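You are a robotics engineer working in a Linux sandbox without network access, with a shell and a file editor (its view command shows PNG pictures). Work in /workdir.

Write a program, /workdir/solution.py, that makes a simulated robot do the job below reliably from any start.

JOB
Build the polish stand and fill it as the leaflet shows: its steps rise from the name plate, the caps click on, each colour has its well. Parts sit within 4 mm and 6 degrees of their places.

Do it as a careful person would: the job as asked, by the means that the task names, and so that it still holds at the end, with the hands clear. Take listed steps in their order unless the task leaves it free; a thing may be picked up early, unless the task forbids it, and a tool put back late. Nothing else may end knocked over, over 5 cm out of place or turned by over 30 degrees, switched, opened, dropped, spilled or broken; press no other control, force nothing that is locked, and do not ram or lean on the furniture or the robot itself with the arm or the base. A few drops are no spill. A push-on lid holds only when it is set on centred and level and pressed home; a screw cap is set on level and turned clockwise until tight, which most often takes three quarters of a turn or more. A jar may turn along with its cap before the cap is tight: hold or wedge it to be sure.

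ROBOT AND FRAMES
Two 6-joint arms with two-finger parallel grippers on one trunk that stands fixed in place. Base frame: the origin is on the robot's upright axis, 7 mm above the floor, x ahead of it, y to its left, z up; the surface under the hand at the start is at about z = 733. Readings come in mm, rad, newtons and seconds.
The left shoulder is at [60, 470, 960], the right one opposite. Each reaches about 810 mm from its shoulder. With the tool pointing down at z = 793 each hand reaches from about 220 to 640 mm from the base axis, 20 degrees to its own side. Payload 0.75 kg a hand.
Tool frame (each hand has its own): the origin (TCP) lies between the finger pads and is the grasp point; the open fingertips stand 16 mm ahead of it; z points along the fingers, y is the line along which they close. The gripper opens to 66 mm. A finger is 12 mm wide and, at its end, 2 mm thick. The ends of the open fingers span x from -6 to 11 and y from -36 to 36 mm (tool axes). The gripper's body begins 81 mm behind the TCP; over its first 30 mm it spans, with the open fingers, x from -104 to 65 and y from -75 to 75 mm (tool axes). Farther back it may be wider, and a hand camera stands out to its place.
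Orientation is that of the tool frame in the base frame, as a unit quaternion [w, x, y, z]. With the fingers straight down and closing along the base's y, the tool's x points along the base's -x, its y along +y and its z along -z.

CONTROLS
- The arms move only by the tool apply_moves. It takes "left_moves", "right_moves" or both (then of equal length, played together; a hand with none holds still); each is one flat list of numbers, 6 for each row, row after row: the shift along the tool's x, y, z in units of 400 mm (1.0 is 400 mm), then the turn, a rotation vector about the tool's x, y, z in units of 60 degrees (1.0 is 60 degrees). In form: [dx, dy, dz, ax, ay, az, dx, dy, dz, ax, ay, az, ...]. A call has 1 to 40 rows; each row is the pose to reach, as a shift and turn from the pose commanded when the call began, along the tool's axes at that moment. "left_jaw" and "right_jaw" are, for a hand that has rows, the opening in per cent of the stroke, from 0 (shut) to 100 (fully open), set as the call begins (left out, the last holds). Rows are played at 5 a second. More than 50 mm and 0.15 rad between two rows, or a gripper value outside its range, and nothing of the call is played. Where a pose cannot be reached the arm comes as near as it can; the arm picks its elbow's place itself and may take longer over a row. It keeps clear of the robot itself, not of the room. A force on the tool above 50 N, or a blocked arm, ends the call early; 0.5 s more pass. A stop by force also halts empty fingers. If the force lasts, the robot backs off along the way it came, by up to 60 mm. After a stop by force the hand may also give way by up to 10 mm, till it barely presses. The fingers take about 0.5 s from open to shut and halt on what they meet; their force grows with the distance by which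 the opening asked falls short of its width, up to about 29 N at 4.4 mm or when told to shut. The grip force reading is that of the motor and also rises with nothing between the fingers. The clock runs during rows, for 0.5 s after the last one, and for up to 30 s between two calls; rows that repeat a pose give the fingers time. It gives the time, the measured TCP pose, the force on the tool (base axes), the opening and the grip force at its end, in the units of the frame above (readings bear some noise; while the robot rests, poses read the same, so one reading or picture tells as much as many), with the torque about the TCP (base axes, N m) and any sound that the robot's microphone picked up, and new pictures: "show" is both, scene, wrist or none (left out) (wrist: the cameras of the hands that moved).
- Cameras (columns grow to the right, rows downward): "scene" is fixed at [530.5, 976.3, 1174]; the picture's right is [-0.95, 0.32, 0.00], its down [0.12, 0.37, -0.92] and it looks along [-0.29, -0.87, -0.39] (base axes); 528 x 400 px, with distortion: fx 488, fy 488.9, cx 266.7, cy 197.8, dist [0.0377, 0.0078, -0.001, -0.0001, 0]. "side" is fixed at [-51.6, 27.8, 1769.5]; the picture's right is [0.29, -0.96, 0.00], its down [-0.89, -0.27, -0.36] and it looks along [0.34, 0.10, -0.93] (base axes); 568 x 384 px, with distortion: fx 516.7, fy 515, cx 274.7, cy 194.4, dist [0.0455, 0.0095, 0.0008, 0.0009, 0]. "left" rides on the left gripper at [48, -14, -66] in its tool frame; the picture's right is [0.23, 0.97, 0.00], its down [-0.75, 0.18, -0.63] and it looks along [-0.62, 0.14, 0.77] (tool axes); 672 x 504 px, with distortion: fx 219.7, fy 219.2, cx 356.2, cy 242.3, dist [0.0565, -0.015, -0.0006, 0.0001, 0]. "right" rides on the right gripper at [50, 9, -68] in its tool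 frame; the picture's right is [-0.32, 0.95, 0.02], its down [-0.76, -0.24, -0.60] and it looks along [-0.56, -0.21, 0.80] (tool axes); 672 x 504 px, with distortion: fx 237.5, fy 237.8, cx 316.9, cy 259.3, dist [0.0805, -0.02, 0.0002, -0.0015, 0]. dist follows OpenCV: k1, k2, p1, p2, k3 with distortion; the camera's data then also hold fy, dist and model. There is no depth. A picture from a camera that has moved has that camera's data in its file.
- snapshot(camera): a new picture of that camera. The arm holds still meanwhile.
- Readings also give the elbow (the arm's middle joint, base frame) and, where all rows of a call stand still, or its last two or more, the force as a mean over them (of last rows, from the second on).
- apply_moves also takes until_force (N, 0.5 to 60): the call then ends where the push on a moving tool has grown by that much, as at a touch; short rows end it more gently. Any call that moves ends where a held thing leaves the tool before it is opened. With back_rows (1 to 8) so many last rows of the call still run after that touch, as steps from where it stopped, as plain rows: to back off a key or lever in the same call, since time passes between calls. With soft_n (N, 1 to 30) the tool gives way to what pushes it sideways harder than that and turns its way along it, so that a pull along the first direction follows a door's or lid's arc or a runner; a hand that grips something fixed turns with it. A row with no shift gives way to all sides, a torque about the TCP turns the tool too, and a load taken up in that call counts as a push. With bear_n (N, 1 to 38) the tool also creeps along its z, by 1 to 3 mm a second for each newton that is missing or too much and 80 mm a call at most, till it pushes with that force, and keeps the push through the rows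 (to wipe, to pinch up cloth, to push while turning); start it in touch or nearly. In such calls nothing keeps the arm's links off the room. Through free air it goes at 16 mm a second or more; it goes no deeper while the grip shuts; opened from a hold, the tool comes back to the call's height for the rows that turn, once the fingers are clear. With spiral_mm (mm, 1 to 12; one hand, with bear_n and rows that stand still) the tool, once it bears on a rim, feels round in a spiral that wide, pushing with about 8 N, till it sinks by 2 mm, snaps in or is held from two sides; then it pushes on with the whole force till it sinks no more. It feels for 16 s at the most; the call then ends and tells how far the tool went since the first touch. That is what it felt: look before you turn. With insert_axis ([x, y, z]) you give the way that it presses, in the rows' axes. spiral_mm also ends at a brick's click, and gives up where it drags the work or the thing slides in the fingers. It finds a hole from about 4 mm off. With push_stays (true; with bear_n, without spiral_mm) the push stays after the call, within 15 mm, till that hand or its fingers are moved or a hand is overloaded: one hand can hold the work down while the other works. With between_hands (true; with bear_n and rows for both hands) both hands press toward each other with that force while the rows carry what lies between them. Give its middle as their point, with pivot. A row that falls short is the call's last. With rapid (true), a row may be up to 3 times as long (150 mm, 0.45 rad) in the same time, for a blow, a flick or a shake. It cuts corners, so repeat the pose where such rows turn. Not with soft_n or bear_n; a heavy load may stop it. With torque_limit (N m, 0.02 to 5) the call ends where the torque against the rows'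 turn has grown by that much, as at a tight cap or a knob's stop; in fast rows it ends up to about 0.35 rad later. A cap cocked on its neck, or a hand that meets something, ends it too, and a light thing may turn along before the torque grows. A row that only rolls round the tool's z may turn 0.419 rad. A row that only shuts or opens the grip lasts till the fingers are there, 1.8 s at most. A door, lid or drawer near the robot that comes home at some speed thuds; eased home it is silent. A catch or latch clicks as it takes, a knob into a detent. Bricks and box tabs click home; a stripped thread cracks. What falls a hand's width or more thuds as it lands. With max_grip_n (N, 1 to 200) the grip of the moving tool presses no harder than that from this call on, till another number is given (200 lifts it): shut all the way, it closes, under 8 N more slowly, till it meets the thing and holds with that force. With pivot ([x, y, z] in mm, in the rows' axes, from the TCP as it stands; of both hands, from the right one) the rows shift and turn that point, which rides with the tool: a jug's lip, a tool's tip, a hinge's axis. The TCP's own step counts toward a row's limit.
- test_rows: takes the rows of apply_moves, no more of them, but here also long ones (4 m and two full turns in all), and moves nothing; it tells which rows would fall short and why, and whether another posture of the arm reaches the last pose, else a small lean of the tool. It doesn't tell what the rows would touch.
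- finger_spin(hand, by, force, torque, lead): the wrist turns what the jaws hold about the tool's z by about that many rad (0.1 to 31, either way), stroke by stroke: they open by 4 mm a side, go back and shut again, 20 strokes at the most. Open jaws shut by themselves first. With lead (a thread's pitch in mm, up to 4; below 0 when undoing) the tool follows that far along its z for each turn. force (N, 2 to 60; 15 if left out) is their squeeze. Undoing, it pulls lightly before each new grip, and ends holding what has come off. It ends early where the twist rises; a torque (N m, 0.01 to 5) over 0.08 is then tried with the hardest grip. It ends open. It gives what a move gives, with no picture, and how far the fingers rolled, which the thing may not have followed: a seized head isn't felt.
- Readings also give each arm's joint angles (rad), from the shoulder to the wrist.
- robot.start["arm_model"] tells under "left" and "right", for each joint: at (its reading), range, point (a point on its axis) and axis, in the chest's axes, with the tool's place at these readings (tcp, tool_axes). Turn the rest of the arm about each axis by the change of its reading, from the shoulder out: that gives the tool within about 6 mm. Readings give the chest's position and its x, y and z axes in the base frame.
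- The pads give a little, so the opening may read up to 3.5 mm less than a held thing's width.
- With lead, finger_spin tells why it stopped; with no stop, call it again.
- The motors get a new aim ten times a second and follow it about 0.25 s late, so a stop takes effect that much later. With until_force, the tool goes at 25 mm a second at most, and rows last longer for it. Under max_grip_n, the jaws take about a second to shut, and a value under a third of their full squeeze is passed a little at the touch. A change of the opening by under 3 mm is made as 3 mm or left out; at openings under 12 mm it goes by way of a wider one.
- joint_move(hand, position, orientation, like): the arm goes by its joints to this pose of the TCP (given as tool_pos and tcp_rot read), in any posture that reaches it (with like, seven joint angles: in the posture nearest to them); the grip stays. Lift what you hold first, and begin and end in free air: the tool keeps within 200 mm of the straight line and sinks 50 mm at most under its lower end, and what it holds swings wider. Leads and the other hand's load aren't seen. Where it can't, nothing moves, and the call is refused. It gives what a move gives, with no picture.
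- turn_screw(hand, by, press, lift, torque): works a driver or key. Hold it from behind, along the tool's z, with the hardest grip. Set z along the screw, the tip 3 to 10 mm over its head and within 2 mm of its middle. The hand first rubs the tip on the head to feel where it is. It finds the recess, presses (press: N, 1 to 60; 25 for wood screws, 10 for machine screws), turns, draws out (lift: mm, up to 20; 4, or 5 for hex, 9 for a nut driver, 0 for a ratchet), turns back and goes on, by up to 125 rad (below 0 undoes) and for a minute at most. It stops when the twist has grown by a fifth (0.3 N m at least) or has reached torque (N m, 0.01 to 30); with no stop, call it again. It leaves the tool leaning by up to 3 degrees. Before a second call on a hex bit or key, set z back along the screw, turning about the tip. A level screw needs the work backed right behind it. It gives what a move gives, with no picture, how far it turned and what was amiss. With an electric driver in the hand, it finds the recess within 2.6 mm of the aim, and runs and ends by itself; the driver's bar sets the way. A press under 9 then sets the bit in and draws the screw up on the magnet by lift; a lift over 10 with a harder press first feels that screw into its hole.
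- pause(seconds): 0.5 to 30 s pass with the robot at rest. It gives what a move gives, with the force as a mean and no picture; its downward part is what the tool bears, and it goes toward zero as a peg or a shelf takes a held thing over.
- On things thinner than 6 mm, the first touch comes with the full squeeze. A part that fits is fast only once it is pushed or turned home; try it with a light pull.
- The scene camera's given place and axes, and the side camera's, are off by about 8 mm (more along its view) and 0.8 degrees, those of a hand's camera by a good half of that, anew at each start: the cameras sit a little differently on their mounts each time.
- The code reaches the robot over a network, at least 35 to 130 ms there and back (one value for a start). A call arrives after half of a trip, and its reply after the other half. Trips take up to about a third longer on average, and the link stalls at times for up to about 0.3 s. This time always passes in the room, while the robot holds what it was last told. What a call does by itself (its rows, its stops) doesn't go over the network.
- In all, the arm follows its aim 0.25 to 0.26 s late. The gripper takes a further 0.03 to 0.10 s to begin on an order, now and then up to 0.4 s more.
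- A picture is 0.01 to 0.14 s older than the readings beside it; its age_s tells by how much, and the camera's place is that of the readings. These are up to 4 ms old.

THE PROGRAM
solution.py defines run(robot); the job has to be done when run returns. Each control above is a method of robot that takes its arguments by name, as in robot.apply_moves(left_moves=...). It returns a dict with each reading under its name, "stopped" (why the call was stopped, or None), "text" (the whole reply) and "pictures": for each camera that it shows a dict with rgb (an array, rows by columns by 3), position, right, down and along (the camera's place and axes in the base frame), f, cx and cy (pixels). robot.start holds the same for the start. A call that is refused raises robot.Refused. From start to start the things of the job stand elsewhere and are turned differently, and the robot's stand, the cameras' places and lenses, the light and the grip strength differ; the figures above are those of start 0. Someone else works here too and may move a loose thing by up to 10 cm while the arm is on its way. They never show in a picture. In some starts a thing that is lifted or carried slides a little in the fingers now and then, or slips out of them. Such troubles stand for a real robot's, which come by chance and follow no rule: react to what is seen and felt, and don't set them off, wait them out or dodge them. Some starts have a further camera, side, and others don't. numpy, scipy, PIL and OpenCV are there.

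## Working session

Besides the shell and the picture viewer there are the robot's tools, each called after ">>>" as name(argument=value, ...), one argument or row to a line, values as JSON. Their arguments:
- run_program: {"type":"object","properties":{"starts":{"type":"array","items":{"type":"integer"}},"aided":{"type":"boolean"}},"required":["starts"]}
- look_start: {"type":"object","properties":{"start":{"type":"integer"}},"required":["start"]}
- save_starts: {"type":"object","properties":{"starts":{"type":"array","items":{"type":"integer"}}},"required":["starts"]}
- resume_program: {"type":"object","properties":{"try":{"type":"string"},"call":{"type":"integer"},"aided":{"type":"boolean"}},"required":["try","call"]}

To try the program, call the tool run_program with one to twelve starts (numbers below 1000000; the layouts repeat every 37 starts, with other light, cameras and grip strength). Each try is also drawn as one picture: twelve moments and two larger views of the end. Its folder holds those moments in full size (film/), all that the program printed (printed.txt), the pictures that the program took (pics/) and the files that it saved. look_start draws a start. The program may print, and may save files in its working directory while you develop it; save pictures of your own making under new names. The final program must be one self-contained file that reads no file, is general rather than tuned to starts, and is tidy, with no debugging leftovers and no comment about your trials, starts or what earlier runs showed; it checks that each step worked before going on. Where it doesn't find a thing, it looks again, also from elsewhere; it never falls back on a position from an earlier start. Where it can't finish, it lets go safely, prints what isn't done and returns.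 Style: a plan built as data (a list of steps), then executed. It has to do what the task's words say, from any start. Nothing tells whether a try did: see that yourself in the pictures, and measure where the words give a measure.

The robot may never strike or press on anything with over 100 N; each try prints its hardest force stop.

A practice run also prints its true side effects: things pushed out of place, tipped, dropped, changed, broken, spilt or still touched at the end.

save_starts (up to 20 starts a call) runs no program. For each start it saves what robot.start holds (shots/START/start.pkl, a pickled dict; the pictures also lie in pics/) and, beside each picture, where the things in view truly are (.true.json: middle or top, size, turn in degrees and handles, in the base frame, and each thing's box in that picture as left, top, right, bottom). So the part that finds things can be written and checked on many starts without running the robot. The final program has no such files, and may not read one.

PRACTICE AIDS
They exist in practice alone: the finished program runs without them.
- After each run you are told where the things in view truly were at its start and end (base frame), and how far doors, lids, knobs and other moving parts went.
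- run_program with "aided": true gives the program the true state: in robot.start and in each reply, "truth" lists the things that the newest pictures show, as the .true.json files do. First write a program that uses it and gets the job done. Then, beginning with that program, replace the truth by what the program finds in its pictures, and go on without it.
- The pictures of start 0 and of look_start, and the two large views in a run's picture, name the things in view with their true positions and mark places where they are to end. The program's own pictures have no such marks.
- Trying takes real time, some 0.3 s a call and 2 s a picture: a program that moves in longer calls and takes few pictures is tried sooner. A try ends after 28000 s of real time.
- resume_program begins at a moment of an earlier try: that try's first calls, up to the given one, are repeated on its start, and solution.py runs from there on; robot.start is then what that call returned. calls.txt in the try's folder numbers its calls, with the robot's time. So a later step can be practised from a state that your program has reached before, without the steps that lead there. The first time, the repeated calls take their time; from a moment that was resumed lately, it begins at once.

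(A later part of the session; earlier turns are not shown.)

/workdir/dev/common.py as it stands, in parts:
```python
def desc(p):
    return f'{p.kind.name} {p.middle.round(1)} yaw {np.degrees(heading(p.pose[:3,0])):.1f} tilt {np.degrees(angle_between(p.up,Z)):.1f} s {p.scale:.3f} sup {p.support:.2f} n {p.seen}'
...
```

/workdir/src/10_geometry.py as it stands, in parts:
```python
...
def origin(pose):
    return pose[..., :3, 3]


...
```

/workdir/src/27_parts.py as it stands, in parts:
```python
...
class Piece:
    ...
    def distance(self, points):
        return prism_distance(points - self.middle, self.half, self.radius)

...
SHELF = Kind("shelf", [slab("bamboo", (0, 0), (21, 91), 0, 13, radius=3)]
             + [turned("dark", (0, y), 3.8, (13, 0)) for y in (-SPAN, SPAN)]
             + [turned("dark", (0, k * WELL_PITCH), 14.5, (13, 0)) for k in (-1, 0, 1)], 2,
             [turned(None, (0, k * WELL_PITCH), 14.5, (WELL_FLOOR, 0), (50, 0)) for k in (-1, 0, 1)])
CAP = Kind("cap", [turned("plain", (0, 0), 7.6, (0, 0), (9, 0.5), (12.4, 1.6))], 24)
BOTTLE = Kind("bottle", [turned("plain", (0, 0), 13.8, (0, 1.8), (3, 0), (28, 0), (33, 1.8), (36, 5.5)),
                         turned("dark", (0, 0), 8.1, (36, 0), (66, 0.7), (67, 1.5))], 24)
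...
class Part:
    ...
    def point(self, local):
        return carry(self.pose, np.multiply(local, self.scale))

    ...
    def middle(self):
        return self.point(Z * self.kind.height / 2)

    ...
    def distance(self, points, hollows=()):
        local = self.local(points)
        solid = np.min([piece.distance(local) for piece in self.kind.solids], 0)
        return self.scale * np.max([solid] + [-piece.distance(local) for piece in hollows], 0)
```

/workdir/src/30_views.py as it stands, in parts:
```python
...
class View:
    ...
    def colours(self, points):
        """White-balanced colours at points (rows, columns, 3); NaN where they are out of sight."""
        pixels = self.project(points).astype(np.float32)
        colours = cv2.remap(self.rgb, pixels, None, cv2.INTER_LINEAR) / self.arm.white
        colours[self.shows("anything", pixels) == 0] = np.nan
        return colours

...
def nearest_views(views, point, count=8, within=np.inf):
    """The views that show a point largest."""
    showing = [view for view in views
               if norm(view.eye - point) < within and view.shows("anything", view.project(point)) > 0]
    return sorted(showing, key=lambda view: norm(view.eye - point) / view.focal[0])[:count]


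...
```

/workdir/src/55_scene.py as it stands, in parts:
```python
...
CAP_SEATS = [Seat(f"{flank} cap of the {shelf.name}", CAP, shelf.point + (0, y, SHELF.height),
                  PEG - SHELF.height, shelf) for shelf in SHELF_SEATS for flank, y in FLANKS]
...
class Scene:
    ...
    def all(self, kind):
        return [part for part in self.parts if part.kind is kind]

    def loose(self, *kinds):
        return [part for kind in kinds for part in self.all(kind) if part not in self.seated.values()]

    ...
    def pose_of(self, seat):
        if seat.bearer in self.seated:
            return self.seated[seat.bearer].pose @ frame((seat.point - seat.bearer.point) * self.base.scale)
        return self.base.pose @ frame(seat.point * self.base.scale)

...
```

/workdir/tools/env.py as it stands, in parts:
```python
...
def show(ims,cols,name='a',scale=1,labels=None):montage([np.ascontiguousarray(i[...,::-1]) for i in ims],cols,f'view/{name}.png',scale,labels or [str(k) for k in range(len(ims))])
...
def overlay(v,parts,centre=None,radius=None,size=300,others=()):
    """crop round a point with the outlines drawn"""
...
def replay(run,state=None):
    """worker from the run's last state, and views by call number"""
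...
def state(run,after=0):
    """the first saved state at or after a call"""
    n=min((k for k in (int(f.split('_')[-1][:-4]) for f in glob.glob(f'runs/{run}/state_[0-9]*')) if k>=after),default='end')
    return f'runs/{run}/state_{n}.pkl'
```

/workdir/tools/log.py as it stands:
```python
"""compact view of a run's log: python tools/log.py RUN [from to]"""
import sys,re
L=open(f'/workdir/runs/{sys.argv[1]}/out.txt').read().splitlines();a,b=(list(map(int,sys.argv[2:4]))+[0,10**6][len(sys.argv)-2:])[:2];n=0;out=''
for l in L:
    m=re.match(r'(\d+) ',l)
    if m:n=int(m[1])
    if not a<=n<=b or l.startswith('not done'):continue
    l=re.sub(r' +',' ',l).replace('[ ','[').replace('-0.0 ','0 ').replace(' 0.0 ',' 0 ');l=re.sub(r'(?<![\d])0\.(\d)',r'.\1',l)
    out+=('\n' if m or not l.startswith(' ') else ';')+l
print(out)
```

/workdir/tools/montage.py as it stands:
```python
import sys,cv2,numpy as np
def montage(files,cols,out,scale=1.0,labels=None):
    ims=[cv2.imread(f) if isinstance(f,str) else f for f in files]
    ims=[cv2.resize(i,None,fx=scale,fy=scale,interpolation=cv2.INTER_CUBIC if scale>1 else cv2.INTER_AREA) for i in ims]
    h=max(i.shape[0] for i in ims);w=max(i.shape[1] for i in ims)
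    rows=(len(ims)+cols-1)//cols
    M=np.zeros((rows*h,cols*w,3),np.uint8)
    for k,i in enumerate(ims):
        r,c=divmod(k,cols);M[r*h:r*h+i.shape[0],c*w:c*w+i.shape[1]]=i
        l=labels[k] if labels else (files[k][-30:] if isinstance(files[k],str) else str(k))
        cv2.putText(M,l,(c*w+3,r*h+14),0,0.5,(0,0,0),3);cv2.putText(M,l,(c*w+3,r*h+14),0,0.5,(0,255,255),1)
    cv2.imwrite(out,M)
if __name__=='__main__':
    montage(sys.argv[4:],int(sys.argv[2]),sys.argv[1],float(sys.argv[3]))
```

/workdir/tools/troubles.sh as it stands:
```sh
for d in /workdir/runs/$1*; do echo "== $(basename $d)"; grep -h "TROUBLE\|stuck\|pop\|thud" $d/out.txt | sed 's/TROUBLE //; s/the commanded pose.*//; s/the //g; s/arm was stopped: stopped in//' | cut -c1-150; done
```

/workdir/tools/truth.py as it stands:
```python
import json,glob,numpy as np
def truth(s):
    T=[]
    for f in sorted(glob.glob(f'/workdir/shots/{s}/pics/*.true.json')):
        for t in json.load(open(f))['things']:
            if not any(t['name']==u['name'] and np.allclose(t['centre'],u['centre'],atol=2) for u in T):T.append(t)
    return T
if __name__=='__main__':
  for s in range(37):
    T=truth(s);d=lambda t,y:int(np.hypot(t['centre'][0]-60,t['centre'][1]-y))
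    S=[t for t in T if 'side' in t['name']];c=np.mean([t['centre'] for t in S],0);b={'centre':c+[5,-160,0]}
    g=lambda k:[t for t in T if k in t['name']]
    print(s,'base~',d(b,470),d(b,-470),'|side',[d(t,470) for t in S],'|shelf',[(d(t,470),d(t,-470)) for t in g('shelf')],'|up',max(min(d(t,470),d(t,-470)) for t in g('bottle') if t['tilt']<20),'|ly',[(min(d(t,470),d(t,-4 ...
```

>>> run_program(
  starts=[41,44,47,48,53,63,70,89,111,113,114,116],
  aided=true,
)

```text
start 41: the program ran to its end; ended at 1396 s after 575 calls; force stops 0; side effects: none; picture: runs/024_start41/film.png
truly, at the start (base frame, mm): stepped side middle [459.0, 106.0, 805.0], turned 96.0 degrees; stepped side middle [464.0, 60.0, 805.0], turned 96.0 degrees; bamboo shelf middle [297.0, 171.0, 757.0], turned -60.0 degrees; gel polish bottle middle [507.0, -299.0, 784.0], turned -170.0 degrees; gel polish bottle middle [526.0, -448.0, 774.0], turned 25.0 degrees; gel polish bottle middle [624.0, -138.0, 753.0], turned 91.0 degrees; bamboo shelf middle [332.0, -55.0, 757.0], turned 94.0 degrees; gel polish bottle middle [435.0, -269.0, 784.0], turned -172.0 degrees; gel polish bottle middle [481.0, -246.0, 784.0], turned 39.0 degrees; gel polish bottle middle [564.0, -330.0, 784.0], turned -58.0 degrees; bamboo shelf middle [380.0, -301.0, 757.0], turned 106.0 degrees; gel polish bottle middle [626.0, -408.0, 774.0], turned -101.0 degrees; gel polish bottle middle [632.0, -213.0, 754.0], turned -81.0 degrees; gel polish bottle middle [556.0, -244.0, 784.0], turned 134.0 degrees; peg cap middle [338.0, 187.0, 756.0], turned 145.0 degrees; peg cap middle [499.0, 293.0, 747.0], turned -175.0 degrees
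truly, at the end (base frame, mm): stepped side middle [473.0, -162.0, 808.0], turned -86.0 degrees; stepped side middle [462.0, -8.0, 808.0], turned -86.0 degrees; bamboo shelf middle [511.0, -82.0, 847.0], turned -86.0 degrees; gel polish bottle middle [420.0, -46.0, 820.0], turned 12.0 degrees; gel polish bottle middle [422.0, -89.0, 820.0], turned -127.0 degrees; gel polish bottle middle [426.0, -132.0, 820.0], turned -21.0 degrees; bamboo shelf middle [423.0, -89.0, 790.0], turned -86.0 degrees; gel polish bottle middle [464.0, -44.0, 849.0], turned 148.0 degrees; gel polish bottle middle [468.0, -86.0, 849.0], turned 58.0 degrees; gel polish bottle middle [472.0, -128.0, 849.0], turned -42.0 degrees; bamboo shelf middle [468.0, -85.0, 818.0], turned 95.0 degrees; gel polish bottle middle [508.0, -40.0, 878.0], turned -125.0 degrees; gel polish bottle middle [511.0, -83.0, 878.0], turned 36.0 degrees; gel polish bottle middle [514.0, -124.0, 878.0], turned 152.0 degrees; peg cap middle [429.0, -165.0, 803.0], turned 82.0 degrees; peg cap middle [473.0, -162.0, 832.0], turned 146.0 degrees
1 troubles; ALL DONE cpu 72 mem 271

start 44: the program ran to its end; ended at 1902 s after 711 calls; force stops 0; side effects: none; picture: runs/024_start44/film.png
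truly, at the start (base frame, mm): stepped side middle [557.0, 314.0, 807.0], turned 84.0 degrees; stepped side middle [552.0, 267.0, 807.0], turned 84.0 degrees; bamboo shelf middle [425.0, 359.0, 757.0], turned 84.0 degrees; gel polish bottle middle [626.0, 18.0, 785.0], turned 6.0 degrees; gel polish bottle middle [470.0, -275.0, 755.0], turned 174.0 degrees; gel polish bottle middle [571.0, -83.0, 785.0], turned -49.0 degrees; bamboo shelf middle [405.0, 154.0, 757.0], turned 80.0 degrees; gel polish bottle middle [594.0, -201.0, 785.0], turned -133.0 degrees; gel polish bottle middle [546.0, -29.0, 785.0], turned 89.0 degrees; gel polish bottle middle [456.0, -43.0, 785.0], turned 72.0 degrees; bamboo shelf middle [378.0, -63.0, 757.0], turned 83.0 degrees; gel polish bottle middle [687.0, 94.0, 769.0], turned -30.0 degrees; gel polish bottle middle [459.0, -95.0, 785.0], turned -160.0 degrees; gel polish bottle middle [510.0, -66.0, 785.0], turned 172.0 degrees; peg cap middle [497.0, 437.0, 757.0], turned 161.0 degrees; peg cap middle [444.0, 523.0, 747.0], turned 175.0 degrees
truly, at the end (base frame, mm): stepped side middle [523.0, 50.0, 810.0], turned -97.0 degrees; stepped side middle [541.0, 207.0, 810.0], turned -97.0 degrees; bamboo shelf middle [532.0, 129.0, 821.0], turned -96.0 degrees; gel polish bottle middle [589.0, 390.0, 785.0], turned 1.0 degrees; gel polish bottle middle [506.0, -163.0, 785.0], turned -175.0 degrees; gel polish bottle middle [571.0, -83.0, 785.0], turned -49.0 degrees; bamboo shelf middle [486.0, 134.0, 791.0], turned 83.0 degrees; gel polish bottle middle [594.0, -201.0, 785.0], turned -133.0 degrees; gel polish bottle middle [546.0, -29.0, 785.0], turned 89.0 degrees; gel polish bottle middle [456.0, -42.0, 785.0], turned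 72.0 degrees; bamboo shelf middle [577.0, 124.0, 850.0], turned 83.0 degrees; gel polish bottle middle [687.0, 94.0, 769.0], turned -30.0 degrees; gel polish bottle middle [459.0, -95.0, 785.0], turned -160.0 degrees; gel polish bottle middle [510.0, -66.0, 785.0], turned 172.0 degrees; peg cap middle [478.0, 55.0, 805.0], turned 65.0 degrees; peg cap middle [496.0, 213.0, 805.0], turned -86.0 degrees
11 troubles; not done: put in the left bottle of the top shelf cpu 149 mem 264

start 47: the program ran to its end; ended at 1038 s after 435 calls; force stops 2, the hardest at 50 N; side effects: none; picture: runs/024_start47/film.png
truly, at the start (base frame, mm): stepped side middle [516.0, 189.0, 804.0], turned 85.0 degrees; stepped side middle [511.0, 144.0, 804.0], turned 85.0 degrees; bamboo shelf middle [389.0, 334.0, 758.0], turned 105.0 degrees; gel polish bottle middle [639.0, -61.0, 757.0], turned 70.0 degrees; gel polish bottle middle [502.0, -341.0, 775.0], turned -129.0 degrees; gel polish bottle middle [424.0, -131.0, 784.0], turned -139.0 degrees; bamboo shelf middle [374.0, 32.0, 758.0], turned 92.0 degrees; gel polish bottle middle [499.0, -164.0, 784.0], turned 128.0 degrees; gel polish bottle middle [425.0, -324.0, 775.0], turned -34.0 degrees; gel polish bottle middle [465.0, -205.0, 784.0], turned 86.0 degrees; bamboo shelf middle [369.0, -176.0, 758.0], turned 84.0 degrees; gel polish bottle middle [650.0, 99.0, 755.0], turned -92.0 degrees; gel polish bottle middle [554.0, -337.0, 775.0], turned 30.0 degrees; gel polish bottle middle [632.0, -196.0, 764.0], turned 91.0 degrees; peg cap middle [621.0, 380.0, 748.0], turned -109.0 degrees; peg cap middle [583.0, 309.0, 757.0], turned 82.0 degrees
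truly, at the end (base frame, mm): stepped side middle [503.0, 86.0, 807.0], turned -95.0 degrees; stepped side middle [491.0, -63.0, 807.0], turned -95.0 degrees; bamboo shelf middle [497.0, 12.0, 818.0], turned 85.0 degrees; gel polish bottle middle [512.0, -267.0, 784.0], turned 55.0 degrees; gel polish bottle middle [502.0, -341.0, 775.0], turned -129.0 degrees; gel polish bottle middle [424.0, -131.0, 784.0], turned -139.0 degrees; bamboo shelf middle [454.0, 15.0, 790.0], turned 86.0 degrees; gel polish bottle middle [500.0, -164.0, 784.0], turned 128.0 degrees; gel polish bottle middle [425.0, -324.0, 775.0], turned -34.0 degrees; gel polish bottle middle [465.0, -205.0, 784.0], turned 86.0 degrees; bamboo shelf middle [540.0, 8.0, 846.0], turned 86.0 degrees; gel polish bottle middle [504.0, 268.0, 784.0], turned 115.0 degrees; gel polish bottle middle [554.0, -337.0, 775.0], turned 30.0 degrees; gel polish bottle middle [437.0, -257.0, 784.0], turned 92.0 degrees; peg cap middle [621.0, 380.0, 748.0], turned -109.0 degrees; peg cap middle [583.0, 309.0, 757.0], turned 82.0 degrees
10 troubles; not done: click on the right cap of the bottom shelf cpu 53 mem 226

start 48: the program ran to its end; ended at 1117 s after 463 calls; force stops 0; side effects: none; picture: runs/024_start48/film.png
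truly, at the start (base frame, mm): stepped side middle [450.0, 276.0, 798.0], turned 89.0 degrees; stepped side middle [450.0, 231.0, 798.0], turned 89.0 degrees; bamboo shelf middle [333.0, 300.0, 751.0], turned 80.0 degrees; gel polish bottle middle [518.0, -190.0, 777.0], turned 30.0 degrees; gel polish bottle middle [320.0, -242.0, 768.0], turned 119.0 degrees; gel polish bottle middle [595.0, 53.0, 747.0], turned 83.0 degrees; bamboo shelf middle [332.0, 89.0, 751.0], turned 87.0 degrees; gel polish bottle middle [566.0, 171.0, 768.0], turned -151.0 degrees; gel polish bottle middle [444.0, -125.0, 777.0], turned 172.0 degrees; gel polish bottle middle [511.0, -54.0, 777.0], turned -49.0 degrees; bamboo shelf middle [319.0, -118.0, 751.0], turned 88.0 degrees; gel polish bottle middle [366.0, -94.0, 777.0], turned -165.0 degrees; gel polish bottle middle [396.0, -37.0, 777.0], turned -51.0 degrees; gel polish bottle middle [382.0, -273.0, 768.0], turned 54.0 degrees; peg cap middle [352.0, 426.0, 741.0], turned 20.0 degrees; peg cap middle [306.0, 464.0, 741.0], turned 143.0 degrees
truly, at the end (base frame, mm): stepped side middle [445.0, 174.0, 801.0], turned -91.0 degrees; stepped side middle [443.0, 23.0, 801.0], turned -91.0 degrees; bamboo shelf middle [444.0, 98.0, 811.0], turned -91.0 degrees; gel polish bottle middle [400.0, 140.0, 813.0], turned -10.0 degrees; gel polish bottle middle [400.0, 99.0, 813.0], turned 29.0 degrees; gel polish bottle middle [399.0, 59.0, 813.0], turned -81.0 degrees; bamboo shelf middle [400.0, 99.0, 783.0], turned -91.0 degrees; gel polish bottle middle [444.0, 141.0, 842.0], turned -99.0 degrees; gel polish bottle middle [443.0, 98.0, 842.0], turned 118.0 degrees; gel polish bottle middle [443.0, 56.0, 842.0], turned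 -14.0 degrees; bamboo shelf middle [487.0, 97.0, 840.0], turned 89.0 degrees; gel polish bottle middle [488.0, 139.0, 870.0], turned 134.0 degrees; gel polish bottle middle [488.0, 97.0, 870.0], turned -19.0 degrees; gel polish bottle middle [486.0, 56.0, 870.0], turned -54.0 degrees; peg cap middle [489.0, 173.0, 853.0], turned 161.0 degrees; peg cap middle [445.0, 174.0, 824.0], turned -72.0 degrees
0 troubles; ALL DONE cpu 58 mem 271

start 53: the program ran to its end; ended at 1211 s after 479 calls; force stops 0; side effects: none; picture: runs/024_start53/film.png
truly, at the start (base frame, mm): stepped side middle [467.0, 209.0, 806.0], turned 94.0 degrees; stepped side middle [487.0, 143.0, 806.0], turned 94.0 degrees; bamboo shelf middle [302.0, 307.0, 758.0], turned -79.0 degrees; gel polish bottle middle [588.0, -200.0, 785.0], turned -64.0 degrees; gel polish bottle middle [438.0, -354.0, 775.0], turned -104.0 degrees; gel polish bottle middle [587.0, -122.0, 785.0], turned -127.0 degrees; bamboo shelf middle [352.0, 20.0, 758.0], turned 95.0 degrees; gel polish bottle middle [551.0, -174.0, 785.0], turned 138.0 degrees; gel polish bottle middle [411.0, -190.0, 785.0], turned 44.0 degrees; gel polish bottle middle [424.0, -282.0, 785.0], turned -175.0 degrees; bamboo shelf middle [363.0, -204.0, 758.0], turned 94.0 degrees; gel polish bottle middle [480.0, -197.0, 785.0], turned 173.0 degrees; gel polish bottle middle [536.0, -257.0, 785.0], turned -15.0 degrees; gel polish bottle middle [406.0, -134.0, 785.0], turned 177.0 degrees; peg cap middle [483.0, 297.0, 757.0], turned -167.0 degrees; peg cap middle [557.0, 420.0, 747.0], turned 119.0 degrees
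truly, at the end (base frame, mm): stepped side middle [484.0, -56.0, 809.0], turned -86.0 degrees; stepped side middle [472.0, 100.0, 809.0], turned -86.0 degrees; bamboo shelf middle [432.0, 18.0, 791.0], turned 94.0 degrees; gel polish bottle middle [430.0, 61.0, 822.0], turned -14.0 degrees; gel polish bottle middle [432.0, 18.0, 822.0], turned -133.0 degrees; gel polish bottle middle [436.0, -25.0, 822.0], turned -112.0 degrees; bamboo shelf middle [477.0, 21.0, 820.0], turned 94.0 degrees; gel polish bottle middle [473.0, 63.0, 851.0], turned 104.0 degrees; gel polish bottle middle [476.0, 21.0, 851.0], turned 110.0 degrees; gel polish bottle middle [480.0, -22.0, 851.0], turned 139.0 degrees; bamboo shelf middle [522.0, 25.0, 849.0], turned 94.0 degrees; gel polish bottle middle [518.0, 68.0, 880.0], turned -129.0 degrees; gel polish bottle middle [521.0, 26.0, 880.0], turned -68.0 degrees; gel polish bottle middle [525.0, -17.0, 880.0], turned 104.0 degrees; peg cap middle [427.0, 96.0, 804.0], turned -38.0 degrees; peg cap middle [528.0, -52.0, 863.0], turned -4.0 degrees
2 troubles; ALL DONE cpu 62 mem 226

start 63: the program ran to its end; ended at 1192 s after 510 calls; force stops 1, the hardest at 50 N; side effects: none; picture: runs/024_start63/film.png
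truly, at the start (base frame, mm): stepped side middle [494.0, 226.0, 805.0], turned 84.0 degrees; stepped side middle [489.0, 179.0, 805.0], turned 84.0 degrees; bamboo shelf middle [403.0, 418.0, 746.0], turned -176.0 degrees; gel polish bottle middle [608.0, -141.0, 753.0], turned 85.0 degrees; gel polish bottle middle [390.0, -103.0, 783.0], turned -165.0 degrees; gel polish bottle middle [506.0, -190.0, 783.0], turned -11.0 degrees; bamboo shelf middle [350.0, 58.0, 755.0], turned 87.0 degrees; gel polish bottle middle [470.0, -268.0, 783.0], turned 76.0 degrees; gel polish bottle middle [522.0, -362.0, 752.0], turned 177.0 degrees; gel polish bottle middle [494.0, -125.0, 783.0], turned -113.0 degrees; bamboo shelf middle [324.0, -155.0, 755.0], turned -104.0 degrees; gel polish bottle middle [575.0, 25.0, 783.0], turned -37.0 degrees; gel polish bottle middle [384.0, -174.0, 783.0], turned -99.0 degrees; gel polish bottle middle [414.0, -319.0, 773.0], turned 68.0 degrees; peg cap middle [526.0, 294.0, 755.0], turned 86.0 degrees; peg cap middle [595.0, 404.0, 745.0], turned 67.0 degrees
truly, at the end (base frame, mm): stepped side middle [462.0, -41.0, 808.0], turned -97.0 degrees; stepped side middle [481.0, 117.0, 808.0], turned -97.0 degrees; bamboo shelf middle [471.0, 38.0, 819.0], turned -97.0 degrees; gel polish bottle middle [431.0, 87.0, 821.0], turned -116.0 degrees; gel polish bottle middle [425.0, 43.0, 821.0], turned -78.0 degrees; gel polish bottle middle [419.0, -1.0, 821.0], turned -91.0 degrees; bamboo shelf middle [425.0, 43.0, 789.0], turned 83.0 degrees; gel polish bottle middle [475.0, 81.0, 850.0], turned 136.0 degrees; gel polish bottle middle [470.0, 37.0, 850.0], turned 32.0 degrees; gel polish bottle middle [465.0, -6.0, 850.0], turned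 -96.0 degrees; bamboo shelf middle [516.0, 33.0, 848.0], turned -97.0 degrees; gel polish bottle middle [522.0, 76.0, 880.0], turned -40.0 degrees; gel polish bottle middle [517.0, 33.0, 880.0], turned -34.0 degrees; gel polish bottle middle [512.0, -10.0, 880.0], turned 29.0 degrees; peg cap middle [436.0, 122.0, 803.0], turned 62.0 degrees; peg cap middle [507.0, -46.0, 862.0], turned -40.0 degrees
2 troubles; ALL DONE cpu 47 mem 226

start 70: the program ran to its end; ended at 1070 s after 458 calls; force stops 0; side effects: none; picture: runs/024_start70/film.png
truly, at the start (base frame, mm): stepped side middle [458.0, 191.0, 816.0], turned 92.0 degrees; stepped side middle [460.0, 143.0, 816.0], turned 92.0 degrees; bamboo shelf middle [319.0, 215.0, 767.0], turned 92.0 degrees; gel polish bottle middle [564.0, -16.0, 795.0], turned 139.0 degrees; gel polish bottle middle [566.0, -301.0, 795.0], turned 14.0 degrees; gel polish bottle middle [394.0, -136.0, 795.0], turned 43.0 degrees; bamboo shelf middle [291.0, 4.0, 765.0], turned -91.0 degrees; gel polish bottle middle [412.0, -247.0, 795.0], turned 29.0 degrees; gel polish bottle middle [427.0, -308.0, 795.0], turned 10.0 degrees; gel polish bottle middle [476.0, -302.0, 795.0], turned 135.0 degrees; bamboo shelf middle [348.0, -217.0, 767.0], turned 93.0 degrees; gel polish bottle middle [549.0, -149.0, 795.0], turned 58.0 degrees; gel polish bottle middle [468.0, -190.0, 795.0], turned -162.0 degrees; gel polish bottle middle [618.0, -198.0, 766.0], turned 99.0 degrees; peg cap middle [432.0, 386.0, 756.0], turned -76.0 degrees; peg cap middle [359.0, 381.0, 756.0], turned -52.0 degrees
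truly, at the end (base frame, mm): stepped side middle [461.0, 77.0, 819.0], turned -89.0 degrees; stepped side middle [464.0, -83.0, 819.0], turned -89.0 degrees; bamboo shelf middle [417.0, -4.0, 801.0], turned -89.0 degrees; gel polish bottle middle [416.0, 39.0, 833.0], turned 94.0 degrees; gel polish bottle middle [417.0, -3.0, 833.0], turned -33.0 degrees; gel polish bottle middle [418.0, -48.0, 833.0], turned -148.0 degrees; bamboo shelf middle [509.0, -2.0, 861.0], turned -89.0 degrees; gel polish bottle middle [462.0, 41.0, 863.0], turned -20.0 degrees; gel polish bottle middle [464.0, -2.0, 863.0], turned -97.0 degrees; gel polish bottle middle [465.0, -48.0, 863.0], turned 125.0 degrees; bamboo shelf middle [463.0, -3.0, 831.0], turned -89.0 degrees; gel polish bottle middle [507.0, 42.0, 893.0], turned 39.0 degrees; gel polish bottle middle [508.0, -2.0, 893.0], turned -103.0 degrees; gel polish bottle middle [510.0, -45.0, 893.0], turned -62.0 degrees; peg cap middle [415.0, 76.0, 815.0], turned 38.0 degrees; peg cap middle [510.0, -82.0, 874.0], turned -12.0 degrees
0 troubles; ALL DONE cpu 53 mem 226

start 89: the program ran to its end; ended at 1061 s after 467 calls; force stops 0; side effects: none; picture: runs/024_start89/film.png
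truly, at the start (base frame, mm): stepped side middle [488.0, 226.0, 809.0], turned 87.0 degrees; stepped side middle [485.0, 179.0, 809.0], turned 87.0 degrees; bamboo shelf middle [363.0, 271.0, 761.0], turned 93.0 degrees; gel polish bottle middle [394.0, -268.0, 788.0], turned 90.0 degrees; gel polish bottle middle [474.0, -152.0, 788.0], turned -60.0 degrees; gel polish bottle middle [611.0, 80.0, 779.0], turned -9.0 degrees; bamboo shelf middle [354.0, 42.0, 761.0], turned 86.0 degrees; gel polish bottle middle [617.0, -90.0, 757.0], turned 39.0 degrees; gel polish bottle middle [643.0, 152.0, 758.0], turned -94.0 degrees; gel polish bottle middle [609.0, -133.0, 758.0], turned -102.0 degrees; bamboo shelf middle [296.0, -161.0, 759.0], turned 88.0 degrees; gel polish bottle middle [554.0, -185.0, 788.0], turned 14.0 degrees; gel polish bottle middle [399.0, -152.0, 788.0], turned 165.0 degrees; gel polish bottle middle [472.0, -283.0, 788.0], turned 172.0 degrees; peg cap middle [482.0, 433.0, 751.0], turned 83.0 degrees; peg cap middle [380.0, 433.0, 751.0], turned 72.0 degrees
truly, at the end (base frame, mm): stepped side middle [470.0, -36.0, 812.0], turned -93.0 degrees; stepped side middle [477.0, 120.0, 812.0], turned -93.0 degrees; bamboo shelf middle [473.0, 41.0, 823.0], turned -93.0 degrees; gel polish bottle middle [431.0, 88.0, 825.0], turned 60.0 degrees; gel polish bottle middle [429.0, 45.0, 825.0], turned -96.0 degrees; gel polish bottle middle [427.0, 1.0, 825.0], turned -4.0 degrees; bamboo shelf middle [429.0, 45.0, 794.0], turned 87.0 degrees; gel polish bottle middle [475.0, 85.0, 854.0], turned 47.0 degrees; gel polish bottle middle [474.0, 42.0, 854.0], turned 165.0 degrees; gel polish bottle middle [471.0, -2.0, 854.0], turned -160.0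 degrees; bamboo shelf middle [518.0, 39.0, 852.0], turned 87.0 degrees; gel polish bottle middle [520.0, 82.0, 884.0], turned 91.0 degrees; gel polish bottle middle [519.0, 40.0, 884.0], turned -122.0 degrees; gel polish bottle middle [516.0, -3.0, 884.0], turned -88.0 degrees; peg cap middle [426.0, -34.0, 808.0], turned -27.0 degrees; peg cap middle [515.0, -38.0, 866.0], turned -78.0 degrees
0 troubles; ALL DONE cpu 60 mem 227

start 111: the program ran to its end; ended at 1000 s after 438 calls; force stops 0; side effects: none; picture: runs/024_start111/film.png
truly, at the start (base frame, mm): stepped side middle [350.0, 341.0, 797.0], turned 90.0 degrees; stepped side middle [350.0, 295.0, 797.0], turned 90.0 degrees; bamboo shelf middle [217.0, 368.0, 750.0], turned -88.0 degrees; gel polish bottle middle [309.0, 18.0, 776.0], turned 141.0 degrees; gel polish bottle middle [280.0, -31.0, 776.0], turned 91.0 degrees; gel polish bottle middle [433.0, -58.0, 776.0], turned -52.0 degrees; bamboo shelf middle [232.0, 142.0, 750.0], turned 93.0 degrees; gel polish bottle middle [451.0, -237.0, 747.0], turned -179.0 degrees; gel polish bottle middle [373.0, -146.0, 776.0], turned 99.0 degrees; gel polish bottle middle [307.0, -138.0, 776.0], turned 28.0 degrees; bamboo shelf middle [229.0, -65.0, 750.0], turned 89.0 degrees; gel polish bottle middle [449.0, 25.0, 776.0], turned 80.0 degrees; gel polish bottle middle [379.0, 14.0, 776.0], turned -2.0 degrees; gel polish bottle middle [337.0, -31.0, 776.0], turned 145.0 degrees; peg cap middle [417.0, 541.0, 740.0], turned -80.0 degrees; peg cap middle [470.0, 418.0, 740.0], turned -35.0 degrees
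truly, at the end (base frame, mm): stepped side middle [346.0, 238.0, 800.0], turned -89.0 degrees; stepped side middle [349.0, 85.0, 800.0], turned -89.0 degrees; bamboo shelf middle [391.0, 163.0, 839.0], turned -89.0 degrees; gel polish bottle middle [303.0, 203.0, 813.0], turned 106.0 degrees; gel polish bottle middle [304.0, 160.0, 813.0], turned 156.0 degrees; gel polish bottle middle [305.0, 119.0, 813.0], turned -77.0 degrees; bamboo shelf middle [303.0, 161.0, 782.0], turned 91.0 degrees; gel polish bottle middle [347.0, 204.0, 841.0], turned 127.0 degrees; gel polish bottle middle [347.0, 163.0, 841.0], turned 81.0 degrees; gel polish bottle middle [349.0, 120.0, 841.0], turned 158.0 degrees; bamboo shelf middle [347.0, 162.0, 811.0], turned 91.0 degrees; gel polish bottle middle [390.0, 205.0, 870.0], turned -57.0 degrees; gel polish bottle middle [390.0, 163.0, 870.0], turned -149.0 degrees; gel polish bottle middle [392.0, 121.0, 870.0], turned 41.0 degrees; peg cap middle [346.0, 238.0, 824.0], turned -174.0 degrees; peg cap middle [306.0, 84.0, 795.0], turned 151.0 degrees
0 troubles; ALL DONE cpu 49 mem 226

start 113: the program ran to its end; ended at 1104 s after 470 calls; force stops 0; side effects: none; picture: runs/024_start113/film.png
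truly, at the start (base frame, mm): stepped side middle [506.0, 138.0, 805.0], turned 85.0 degrees; stepped side middle [502.0, 91.0, 805.0], turned 85.0 degrees; bamboo shelf middle [417.0, 265.0, 756.0], turned 172.0 degrees; gel polish bottle middle [582.0, -157.0, 783.0], turned 144.0 degrees; gel polish bottle middle [393.0, -184.0, 783.0], turned -95.0 degrees; gel polish bottle middle [404.0, -324.0, 783.0], turned -50.0 degrees; bamboo shelf middle [371.0, -51.0, 756.0], turned 83.0 degrees; gel polish bottle middle [297.0, -425.0, 752.0], turned -1.0 degrees; gel polish bottle middle [517.0, -263.0, 783.0], turned -116.0 degrees; gel polish bottle middle [409.0, -236.0, 783.0], turned -86.0 degrees; bamboo shelf middle [333.0, -253.0, 756.0], turned -94.0 degrees; gel polish bottle middle [506.0, -186.0, 783.0], turned -159.0 degrees; gel polish bottle middle [570.0, -198.0, 783.0], turned -4.0 degrees; gel polish bottle middle [443.0, -401.0, 774.0], turned -28.0 degrees; peg cap middle [393.0, 208.0, 755.0], turned -174.0 degrees; peg cap middle [589.0, -35.0, 755.0], turned -30.0 degrees
truly, at the end (base frame, mm): stepped side middle [492.0, 29.0, 808.0], turned -95.0 degrees; stepped side middle [479.0, -127.0, 808.0], turned -95.0 degrees; bamboo shelf middle [530.0, -53.0, 848.0], turned -95.0 degrees; gel polish bottle middle [444.0, -1.0, 821.0], turned 80.0 degrees; gel polish bottle middle [440.0, -45.0, 821.0], turned -172.0 degrees; gel polish bottle middle [437.0, -88.0, 821.0], turned 32.0 degrees; bamboo shelf middle [485.0, -49.0, 819.0], turned 85.0 degrees; gel polish bottle middle [488.0, -6.0, 850.0], turned -105.0 degrees; gel polish bottle middle [485.0, -49.0, 850.0], turned 152.0 degrees; gel polish bottle middle [481.0, -93.0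, 850.0], turned 76.0 degrees; bamboo shelf middle [441.0, -45.0, 789.0], turned 85.0 degrees; gel polish bottle middle [533.0, -10.0, 879.0], turned 137.0 degrees; gel polish bottle middle [529.0, -54.0, 879.0], turned -63.0 degrees; gel polish bottle middle [526.0, -97.0, 879.0], turned -144.0 degrees; peg cap middle [479.0, -127.0, 832.0], turned -132.0 degrees; peg cap middle [434.0, -123.0, 803.0], turned -19.0 degrees
0 troubles; ALL DONE cpu 46 mem 226

start 114: the program ran to its end; ended at 995 s after 432 calls; force stops 0; side effects: none; picture: runs/024_start114/film.png
truly, at the start (base frame, mm): stepped side middle [418.0, 223.0, 810.0], turned 91.0 degrees; stepped side middle [419.0, 177.0, 810.0], turned 91.0 degrees; bamboo shelf middle [298.0, 239.0, 762.0], turned 84.0 degrees; gel polish bottle middle [455.0, -178.0, 789.0], turned 124.0 degrees; gel polish bottle middle [460.0, -138.0, 789.0], turned -150.0 degrees; gel polish bottle middle [547.0, -102.0, 779.0], turned 126.0 degrees; bamboo shelf middle [295.0, 36.0, 762.0], turned 91.0 degrees; gel polish bottle middle [339.0, -303.0, 779.0], turned -111.0 degrees; gel polish bottle middle [384.0, -91.0, 789.0], turned 132.0 degrees; gel polish bottle middle [508.0, 112.0, 789.0], turned -165.0 degrees; bamboo shelf middle [296.0, -177.0, 762.0], turned 91.0 degrees; gel polish bottle middle [411.0, -247.0, 789.0], turned -41.0 degrees; gel polish bottle middle [446.0, -305.0, 779.0], turned 11.0 degrees; gel polish bottle middle [347.0, -192.0, 789.0], turned 71.0 degrees; peg cap middle [529.0, 347.0, 752.0], turned -106.0 degrees; peg cap middle [393.0, 424.0, 752.0], turned 12.0 degrees
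truly, at the end (base frame, mm): stepped side middle [416.0, 121.0, 813.0], turned -88.0 degrees; stepped side middle [421.0, -32.0, 813.0], turned -88.0 degrees; bamboo shelf middle [418.0, 45.0, 823.0], turned -88.0 degrees; gel polish bottle middle [372.0, 84.0, 825.0], turned 96.0 degrees; gel polish bottle middle [374.0, 42.0, 825.0], turned 174.0 degrees; gel polish bottle middle [375.0, -1.0, 825.0], turned 102.0 degrees; bamboo shelf middle [374.0, 42.0, 795.0], turned -88.0 degrees; gel polish bottle middle [416.0, 88.0, 854.0], turned -7.0 degrees; gel polish bottle middle [417.0, 45.0, 854.0], turned -151.0 degrees; gel polish bottle middle [419.0, 4.0, 854.0], turned -26.0 degrees; bamboo shelf middle [462.0, 46.0, 852.0], turned -88.0 degrees; gel polish bottle middle [461.0, 88.0, 883.0], turned -59.0 degrees; gel polish bottle middle [462.0, 45.0, 883.0], turned -11.0 degrees; gel polish bottle middle [463.0, 3.0, 883.0], turned 107.0 degrees; peg cap middle [460.0, 123.0, 865.0], turned -88.0 degrees; peg cap middle [416.0, 121.0, 837.0], turned 180.0 degrees
0 troubles; ALL DONE cpu 43 mem 226

start 116: the program ran to its end; ended at 444 s after 172 calls; force stops 0; side effects: none; picture: runs/024_start116/film.png
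truly, at the start (base frame, mm): stepped side middle [411.0, 416.0, 807.0], turned 93.0 degrees; stepped side middle [413.0, 372.0, 807.0], turned 93.0 degrees; bamboo shelf middle [578.0, 330.0, 752.0], turned -76.0 degrees; gel polish bottle middle [584.0, 159.0, 758.0], turned 82.0 degrees; gel polish bottle middle [366.0, -134.0, 778.0], turned 120.0 degrees; gel polish bottle middle [373.0, 19.0, 787.0], turned 124.0 degrees; bamboo shelf middle [296.0, 216.0, 761.0], turned 94.0 degrees; gel polish bottle middle [417.0, -134.0, 778.0], turned -89.0 degrees; gel polish bottle middle [471.0, 2.0, 787.0], turned 139.0 degrees; gel polish bottle middle [450.0, 88.0, 787.0], turned -67.0 degrees; bamboo shelf middle [317.0, 22.0, 761.0], turned 101.0 degrees; gel polish bottle middle [350.0, 101.0, 787.0], turned -101.0 degrees; gel polish bottle middle [310.0, -107.0, 778.0], turned 114.0 degrees; gel polish bottle middle [549.0, 31.0, 778.0], turned 126.0 degrees; peg cap middle [257.0, 538.0, 761.0], turned 35.0 degrees; peg cap middle [353.0, 632.0, 752.0], turned -146.0 degrees
truly, at the end (base frame, mm): stepped side middle [423.0, 165.0, 810.0], turned -87.0 degrees; stepped side middle [416.0, 313.0, 810.0], turned -87.0 degrees; bamboo shelf middle [578.0, 330.0, 752.0], turned -76.0 degrees; gel polish bottle middle [297.0, 366.0, 787.0], turned 176.0 degrees; gel polish bottle middle [366.0, -134.0, 778.0], turned 120.0 degrees; gel polish bottle middle [373.0, 19.0, 787.0], turned 124.0 degrees; bamboo shelf middle [377.0, 237.0, 793.0], turned 93.0 degrees; gel polish bottle middle [417.0, -134.0, 778.0], turned -89.0 degrees; gel polish bottle middle [471.0, 2.0, 787.0], turned 139.0 degrees; gel polish bottle middle [450.0, 88.0, 787.0], turned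 -67.0 degrees; bamboo shelf middle [420.0, 239.0, 821.0], turned 93.0 degrees; gel polish bottle middle [350.0, 101.0, 787.0], turned -101.0 degrees; gel polish bottle middle [310.0, -107.0, 778.0], turned 114.0 degrees; gel polish bottle middle [549.0, 31.0, 778.0], turned 126.0 degrees; peg cap middle [257.0, 538.0, 761.0], turned 35.0 degrees; peg cap middle [353.0, 632.0, 752.0], turned -146.0 degrees
9 troubles; not done: fit the top shelf cpu 36 mem 226
```

```bash
cd /workdir; sh tools/troubles.sh 024 | cut -c1-150; grep -h matches runs/024_*/out.txt | tr '\n' ' '; grep -l CRASH runs/024_*/out.txt; python tools/log.py 024_start116 40 50 | cut -c1-400;  python tools/log.py 024_start116 135 172 | cut -c1-300 | head -40
```

```text
== 024_start111
== 024_start113
== 024_start114
== 024_start116
136  fit top shelf: shelf is not where it was
140  fit top shelf: shelf is not where it was
144  fit top shelf: shelf is not where it was
148  fit top shelf: shelf is not where it was
152  fit top shelf: shelf is not where it was
156  fit top shelf: shelf is not where it was
160  fit top shelf: shelf is not where it was
164  fit top shelf: shelf is not where it was
168  fit top shelf: shelf is not where it was
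== 024_start41
323  put on right cap of middle shelf: cap is not where it was
== 024_start44
138  fit left side: side does not sit right
365  put on left cap of top shelf: cap does not go in
408  put in left bottle of top shelf: there is no way to get it there
444  put in left bottle of top shelf: it is not to be found
478  put in left bottle of top shelf: it is not to be found
511  put in left bottle of top shelf: it is not to be found
544  put in left bottle of top shelf: it is not to be found
577  put in left bottle of top shelf: it is not to be found
611  put in left bottle of top shelf: there is no way to get it there
645  put in left bottle of top shelf: it is not to be found
675  put in left bottle of top shelf: there is no way to get it there
== 024_start47
247  put on right cap of bottom shelf: cap does not sit right
264  click on right cap of bottom shelf: right arm stopped in row 3 (right hand): force on tool passed its limit at 50 N (readings are from after stop
287  click on right cap of bottom shelf: cap did not click
307  click on right cap of bottom shelf: cap did not click
327  click on right cap of bottom shelf: cap did not click
345  click on right cap of bottom shelf: right arm stopped in row 4 (right hand): force on tool passed its limit at 50 N (readings are from after stop
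368  click on right cap of bottom shelf: cap did not click
388  click on right cap of bottom shelf: cap did not click
408  click on right cap of bottom shelf: cap did not click
428  click on right cap of bottom shelf: cap did not click
== 024_start48
== 024_start53
119  fit middle shelf: left arm stopped in row 7 (left hand): held thing left tool; 
300  put on left cap of top shelf: cap is not where it was
== 024_start63
265  click on right cap of middle shelf: right arm stopped in row 4 (right hand): force on tool passed its limit at 50 N (readings are from after stop
321  put on right cap of top shelf: cap does not sit right
== 024_start70
== 024_start89
   matches 3576    matches 3275    matches 4037    matches 3429    matches 4027    matches 3363    matches 4108    matches 3808    matches 3742    matches 4022    matches 3952    matches 4079 
44 STEP find the parts cpu 14; stand [0 -.1 -.1 0 .0 .0] .88 615
44 STOCK 36 [0, 0, 0, 0]
44 STEP lay the parts out cpu 18
44 HOP bottle [586.0 157.6 756.3] yaw 125.5 tilt 92.0 s .972 sup .77 n 411 3.9 l g[0 0 17] w28 t28>30 [471 490 767]L | l g[0 0 51] w16 t45>45 [298 368 755]; refit bottle [-.3 -.2 -.4 .1 0 .0] .91 116; refit bottle [.2 -.1 .3 0 0 .0] .92 126; closed 25.3 [-1.4 1.2 -1.5 .1 .2 .1]; load [.3 .4 .3 -.1 1.1 .4] .91 80; let go [.9 -.6 -1.0 -.3 0 -.0] seen [1.0 -1.2 -.2 -2.5 -.9 -.3] .93 227

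135 STEP fit the top shelf cpu 29
135 HOP shelf [579.9 329.2 750.7] yaw 13.9 tilt .1 s .972 sup .52 n 1293 2.3 l g[0 21 10] w13 t15>15 [464 240 840]; refit shelf [-.3 -.2 -.6 .1 -.2 .0] .27 267
136 TROUBLE fit the top shelf: the shelf is not where it was
136 STEP find the parts cpu 29; stand [.0 0 .7 0 .0 -.0] .00 0; refit shelf [.3 -.4 0 .1 -.1 .0] .37 528
139 STOCK 3 [0, 0, 0, 0]
139 STEP fit the top shelf cpu 29
139 HOP shelf [580.2 328.8 750.6] yaw 14.0 tilt .1 s .972 sup .52 n 1293 2.3 l g[0 21 10] w13 t15>15 [464 240 840]; refit shelf [-.4 .1 -.3 0 -.1 .0] .27 271
140 TROUBLE fit the top shelf: the shelf is not where it was
140 STEP find the parts cpu 30; stand [.0 0 .7 0 .0 -.0] .00 0; refit shelf [-.1 .1 -.1 .1 0 .1] .36 530
143 STOCK 3 [0, 0, 0, 0]
143 STEP fit the top shelf cpu 30
143 HOP shelf [580.0 328.8 750.5] yaw 14.0 tilt .2 s .972 sup .52 n 1293 2.3 l g[0 21 10] w13 t15>15 [464 240 840]; refit shelf [-.1 .3 -.3 0 -.1 -.0] .28 265
144 TROUBLE fit the top shelf: the shelf is not where it was
144 STEP find the parts cpu 31; stand [.0 0 .7 0 .0 -.0] .00 0; refit shelf [.0 0 .3 -.1 .1 -.0] .36 526
147 STOCK 3 [0, 0, 0, 0]
147 STEP fit the top shelf cpu 31
147 HOP shelf [580.1 328.8 750.9] yaw 14.0 tilt .2 s .972 sup .52 n 1293 2.3 l g[0 21 10] w13 t15>15 [464 240 840]; refit shelf [-.1 .4 -.9 0 -.1 .0] .28 264
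148 TROUBLE fit the top shelf: the shelf is not where it was
148 STEP find the parts cpu 32; stand [.0 0 .7 0 .0 -.0] .00 0; refit shelf [0 -.1 -.5 0 -.1 -.0] .36 529
151 STOCK 3 [0, 0, 0, 0]
151 STEP fit the top shelf cpu 32
151 HOP shelf [580.1 328.7 750.3] yaw 13.9 tilt .2 s .972 sup .52 n 1293 2.3 l g[0 21 10] w13 t15>15 [464 240 840]; refit shelf [-.2 .2 -.1 0 -.1 .0] .28 259
152 TROUBLE fit the top shelf: the shelf is not where it was
152 STEP find the parts cpu 32; stand [.0 0 .7 0 .0 -.0] .00 0; refit shelf [.2 .3 .1 0 -.2 .0] .37 530
155 STOCK 3 [0, 0, 0, 0]
155 STEP fit the top shelf cpu 33
155 HOP shelf [580.2 329.0 750.4] yaw 14.0 tilt .3 s .972 sup .52 n 1293 2.3 l g[0 21 10] w13 t15>15 [464 240 840]; refit shelf [-.4 -.1 -.4 .1 0 .0] .28 262
156 TROUBLE fit the top shelf: the shelf is not where it was
156 STEP find the parts cpu 33; stand [.0 0 .7 0 .0 -.0] .00 0; refit shelf [-.3 -.2 .5 .1 .2 .0] .36 530
159 STOCK 3 [0, 0, 0, 0]
159 STEP fit the top shelf cpu 34
159 HOP shelf [579.9 328.8 750.9] yaw 14.0 tilt .3 s .972 sup .52 n 1293 2.3 l g[0 21 10] w13 t15>15 [464 240 840]; refit shelf [-.1 .4 -.6 -.1 -.1 -.0] .27 267
160 TROUBLE fit the top shelf: the shelf is not where it was
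160 STEP find the parts cpu 34; stand [.0 0 .7 0 .0 -.0] .00 0; refit shelf [.2 .1 -.1 0 0 .0] .36 528
163 STOCK 3 [0, 0, 0, 0]
163 STEP fit the top shelf cpu 34
163 HOP shelf [580.1 328.9 750.8] yaw 14.0 tilt .2 s .972 sup .52 n 1293 2.3 l g[0 21 10] w13 t15>15 [464 240 840]; refit shelf [-.3 .3 -.6 0 -.1 -.0] .27 266
164 TROUBLE fit the top shelf: the shelf is not where it was
164 STEP find the parts cpu 35; stand [.0 0 .7 0 .0 -.0] .00 0; refit shelf [.0 -.1 .4 0 .1 -.1] .34 531
```

```bash
cd /workdir && python tools/log.py 024_start47 228 290 | cut -c1-1100; ./py - <<'E'
from env import *
ims=[];lab=[]
w,V,C=replay('024_start116');s=w.scene.loose(SHELF)[0]
print([a.white for a in w.arms], s.backing)
for i in (136,137,138):
    ims.append(overlay(V[i],s,size=380));lab.append('116:%d'%i)
    print(V[i].colours(s.point(np.array([[(10,20,13),(30,20,0),(-30,20,0),(0,100,0)]])))[0].round().tolist())
w,V,C=replay('024_start44',state('024_start44',0))
b=max(w.scene.all(BOTTLE),key=lambda b:b.middle[0]);print(desc(b),w.scene.leaflet.distance(b.point(BOTTLE.corners)).min(),b.up)
vs=nearest_views([V[i] for i in sorted(V) if i<45],b.middle,3)+nearest_views([V[i] for i in sorted(V) if 408<i<445],b.middle,2)
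for v in vs:ims.append(overlay(v,b,size=380,radius=90));lab.append('44')
w,V,C=replay('024_start47',state('024_start47',248))
c=w.scene.seated.get(CAP_SEATS[0]) or min(w.scene.all(CAP),key=lambda c:norm(c.middle-origin(w.scene.pose_of(CAP_SEATS[0]))))
vs=nearest_views([V[i] for i in sorted(V) if 246<i<256],c.middle,2)+nearest_views([V[i] for i in sorted(V) if 287<i<297],c.middle,2)
for v in vs:ims.append(overlay(v,[],centre=c.middle,size=380,radius=30));lab.append('47')
show(ims,4,labels=lab)
E
```

```text
229 STEP put on the right cap of the bottom shelf cpu 43
229 HOP cap [511.7 398.0 747.9] yaw 5.1 tilt .1 s .984 sup .84 n 125 1.4 l g[1 0 6] w15 t30>30 [446 -61 795]; refit cap [-.1 0 -.1 0 0 .1] .77 12; refit cap [-.5 0 .1 0 0 -.3] .75 20; closed 14.0 [3.4 -1.9 .1 -.4 -.2 -.1]; load [-.5 0 -.2 0 -.1 -.0] .95 5; stand [-.1 1.2 -1.2 -.2 0 -.4] .89 365; refit shelf [.6 -.2 -.1 0 0 .2] .82 91; load [-.1 0 -.2 0 -.3 -.0] .94 6; stand [.3 0 0 0 -.3 -.0] .88 348; refit shelf [.4 -.2 0 0 0 .3] .87 113; above [-1.1 1.1 7.4 .3 .3 .3]; in 2.0 [.1 -1.9 5.6 -.4 -.1 .1] [1.6 -3.2 8.2]; load [.4 0 .2 0 0 -.0] .94 5; stand [.2 -.5 .3 .1 .1 .1] .87 347; refit shelf [.4 0 -.1 0 0 .3] .84 116; above [-1.0 .5 9.0 .1 .3 .0]; HEARD snap; in 2.0 [-.5 0 4.1 -.1 -.2 -.0] [1.5 -2.0 7.3]; let go [-.5 0 4.1 -.1 -.2 -.0] seen [-.1 .8 3.9 -1.0 -1.3 -.0] .73 40; stand [.0 .5 0 .1 -.1 .2] .88 300
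247 TROUBLE put on the right cap of the bottom shelf: the cap does not sit right
247 STEP find the parts cpu 44; stand [.5 -.5 .7 -.1 .2 .1] .83 1646; refit bottle [-.2 .5 .1 0 .1 -.7] .79 55; refit bottle [-.1 .9 .2 .2 .2 -.9] .81 71; refit bottle [.6 1.5 .2 .3 -.1 -.6] .85 66
252 STOCK 4 [0, 0, 0, 0]
252 STEP put on the right cap of the bottom shelf cpu 45
252 STEP click on the right cap of the bottom shelf cpu 45; stand [-.1 -.8 -.4 .2 .1 -.2] .80 175; refit shelf [.1 0 .2 0 0 .2] .82 93
255 press right [.0 0 -1.0] [-.9 .1 -.6 -.2 .3 .1]; push 8 [-.9 .1 -1.0] [-9.0 -8.2 11.5]; push 13 [-.8 .4 -1.1] [5.2 6.2 18.4]; push 18 [-.6 .2 -1.4] [9.9 10.1 24.4]; push 23 [-.7 0 -1.5] [-10.6 -10.5 25.2]; push 27 [-.6 .2 -1.6] [5.6 4.5 31.5]; push 30 [-.6 .2 -1.6] [2.3 3.5 34.9]; push 33 [-.4 .5 -1.8] [10.0 11.2 40.4]; push 36 [-.3 .8 -1.9] [12.3 13.6 42.5]; [] 58.50017503917534
264 TROUBLE click on the right cap of the bottom shelf: the right arm stopped in row 3 (right hand): the force on the tool passed its limit at 50 N (the readings are from after the stop); the commanded pose is now the measured one
264 STEP find the parts cpu 45; stand [-.4 .8 .5 -.2 .1 .3] .80 1225; refit bottle [-.2 0 0 0 .1 -.7] .82 58
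273 STOCK 4 [0, 0, 0, 0]
273 STEP click on the right cap of the bottom shelf cpu 46; stand [.2 -.7 -.4 .2 -.2 -.2] .81 174; refit shelf [.2 0 .3 0 0 .2] .75 92
276 press right [.0 0 -1.0] [-.3 -.7 -.1 0 .1 .1]; push 8 [-.1 -.7 -1.2] [-7.9 -8.6 9.8]; push 13 [.0 -.3 -1.4] [7.7 8.1 19.7]; push 18 [.0 -.4 -1.5] [8.6 9.3 23.4]; push 23 [.0 -.4 -1.6] [1.6 1.0 26.8]; push 27 [.0 -.4 -1.6] [2.3 3.1 30.4]; push 30 [-.1 -.3 -1.7] [9.2 8.0 34.7]; push 33 [.0 -.1 -1.8] [10.9 11.7 38.7]; push 36 [.1 0 -1.9] [14.2 14.2 40.8]; push 40 [.0 -.2 -2.0] [-.5 -.9 44.1]
287 TROUBLE click on the right cap of the bottom shelf: the cap did not click
287 STEP find the parts cpu 46; stand [.4 .7 0 -.2 -.1 .1] .80 1617; refit bottle [.1 -.1 0 .0 .1 -.6] .80 63
[array([1.09, 0.98, 0.94], dtype=float32), array([1.09, 0.98, 0.94], dtype=float32)] [0.85 0.98 0.98 0.03 0.04 0.02]
[[230.0, 195.0, 139.0], [202.0, 165.0, 120.0], [205.0, 197.0, 202.0], [227.0, 192.0, 143.0]]
[[228.0, 199.0, 151.0], [180.0, 178.0, 174.0], [227.0, 226.0, 234.0], [216.0, 207.0, 214.0]]
[[234.0, 232.0, 172.0], [231.0, 189.0, 134.0], [233.0, 241.0, 250.0], [220.0, 208.0, 215.0]]
bottle [627.5  13.  785. ] yaw -0.8 tilt 0.1 s 1.035 sup 0.71 n 468 55.74599506139403 [0. 0. 1.]
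```

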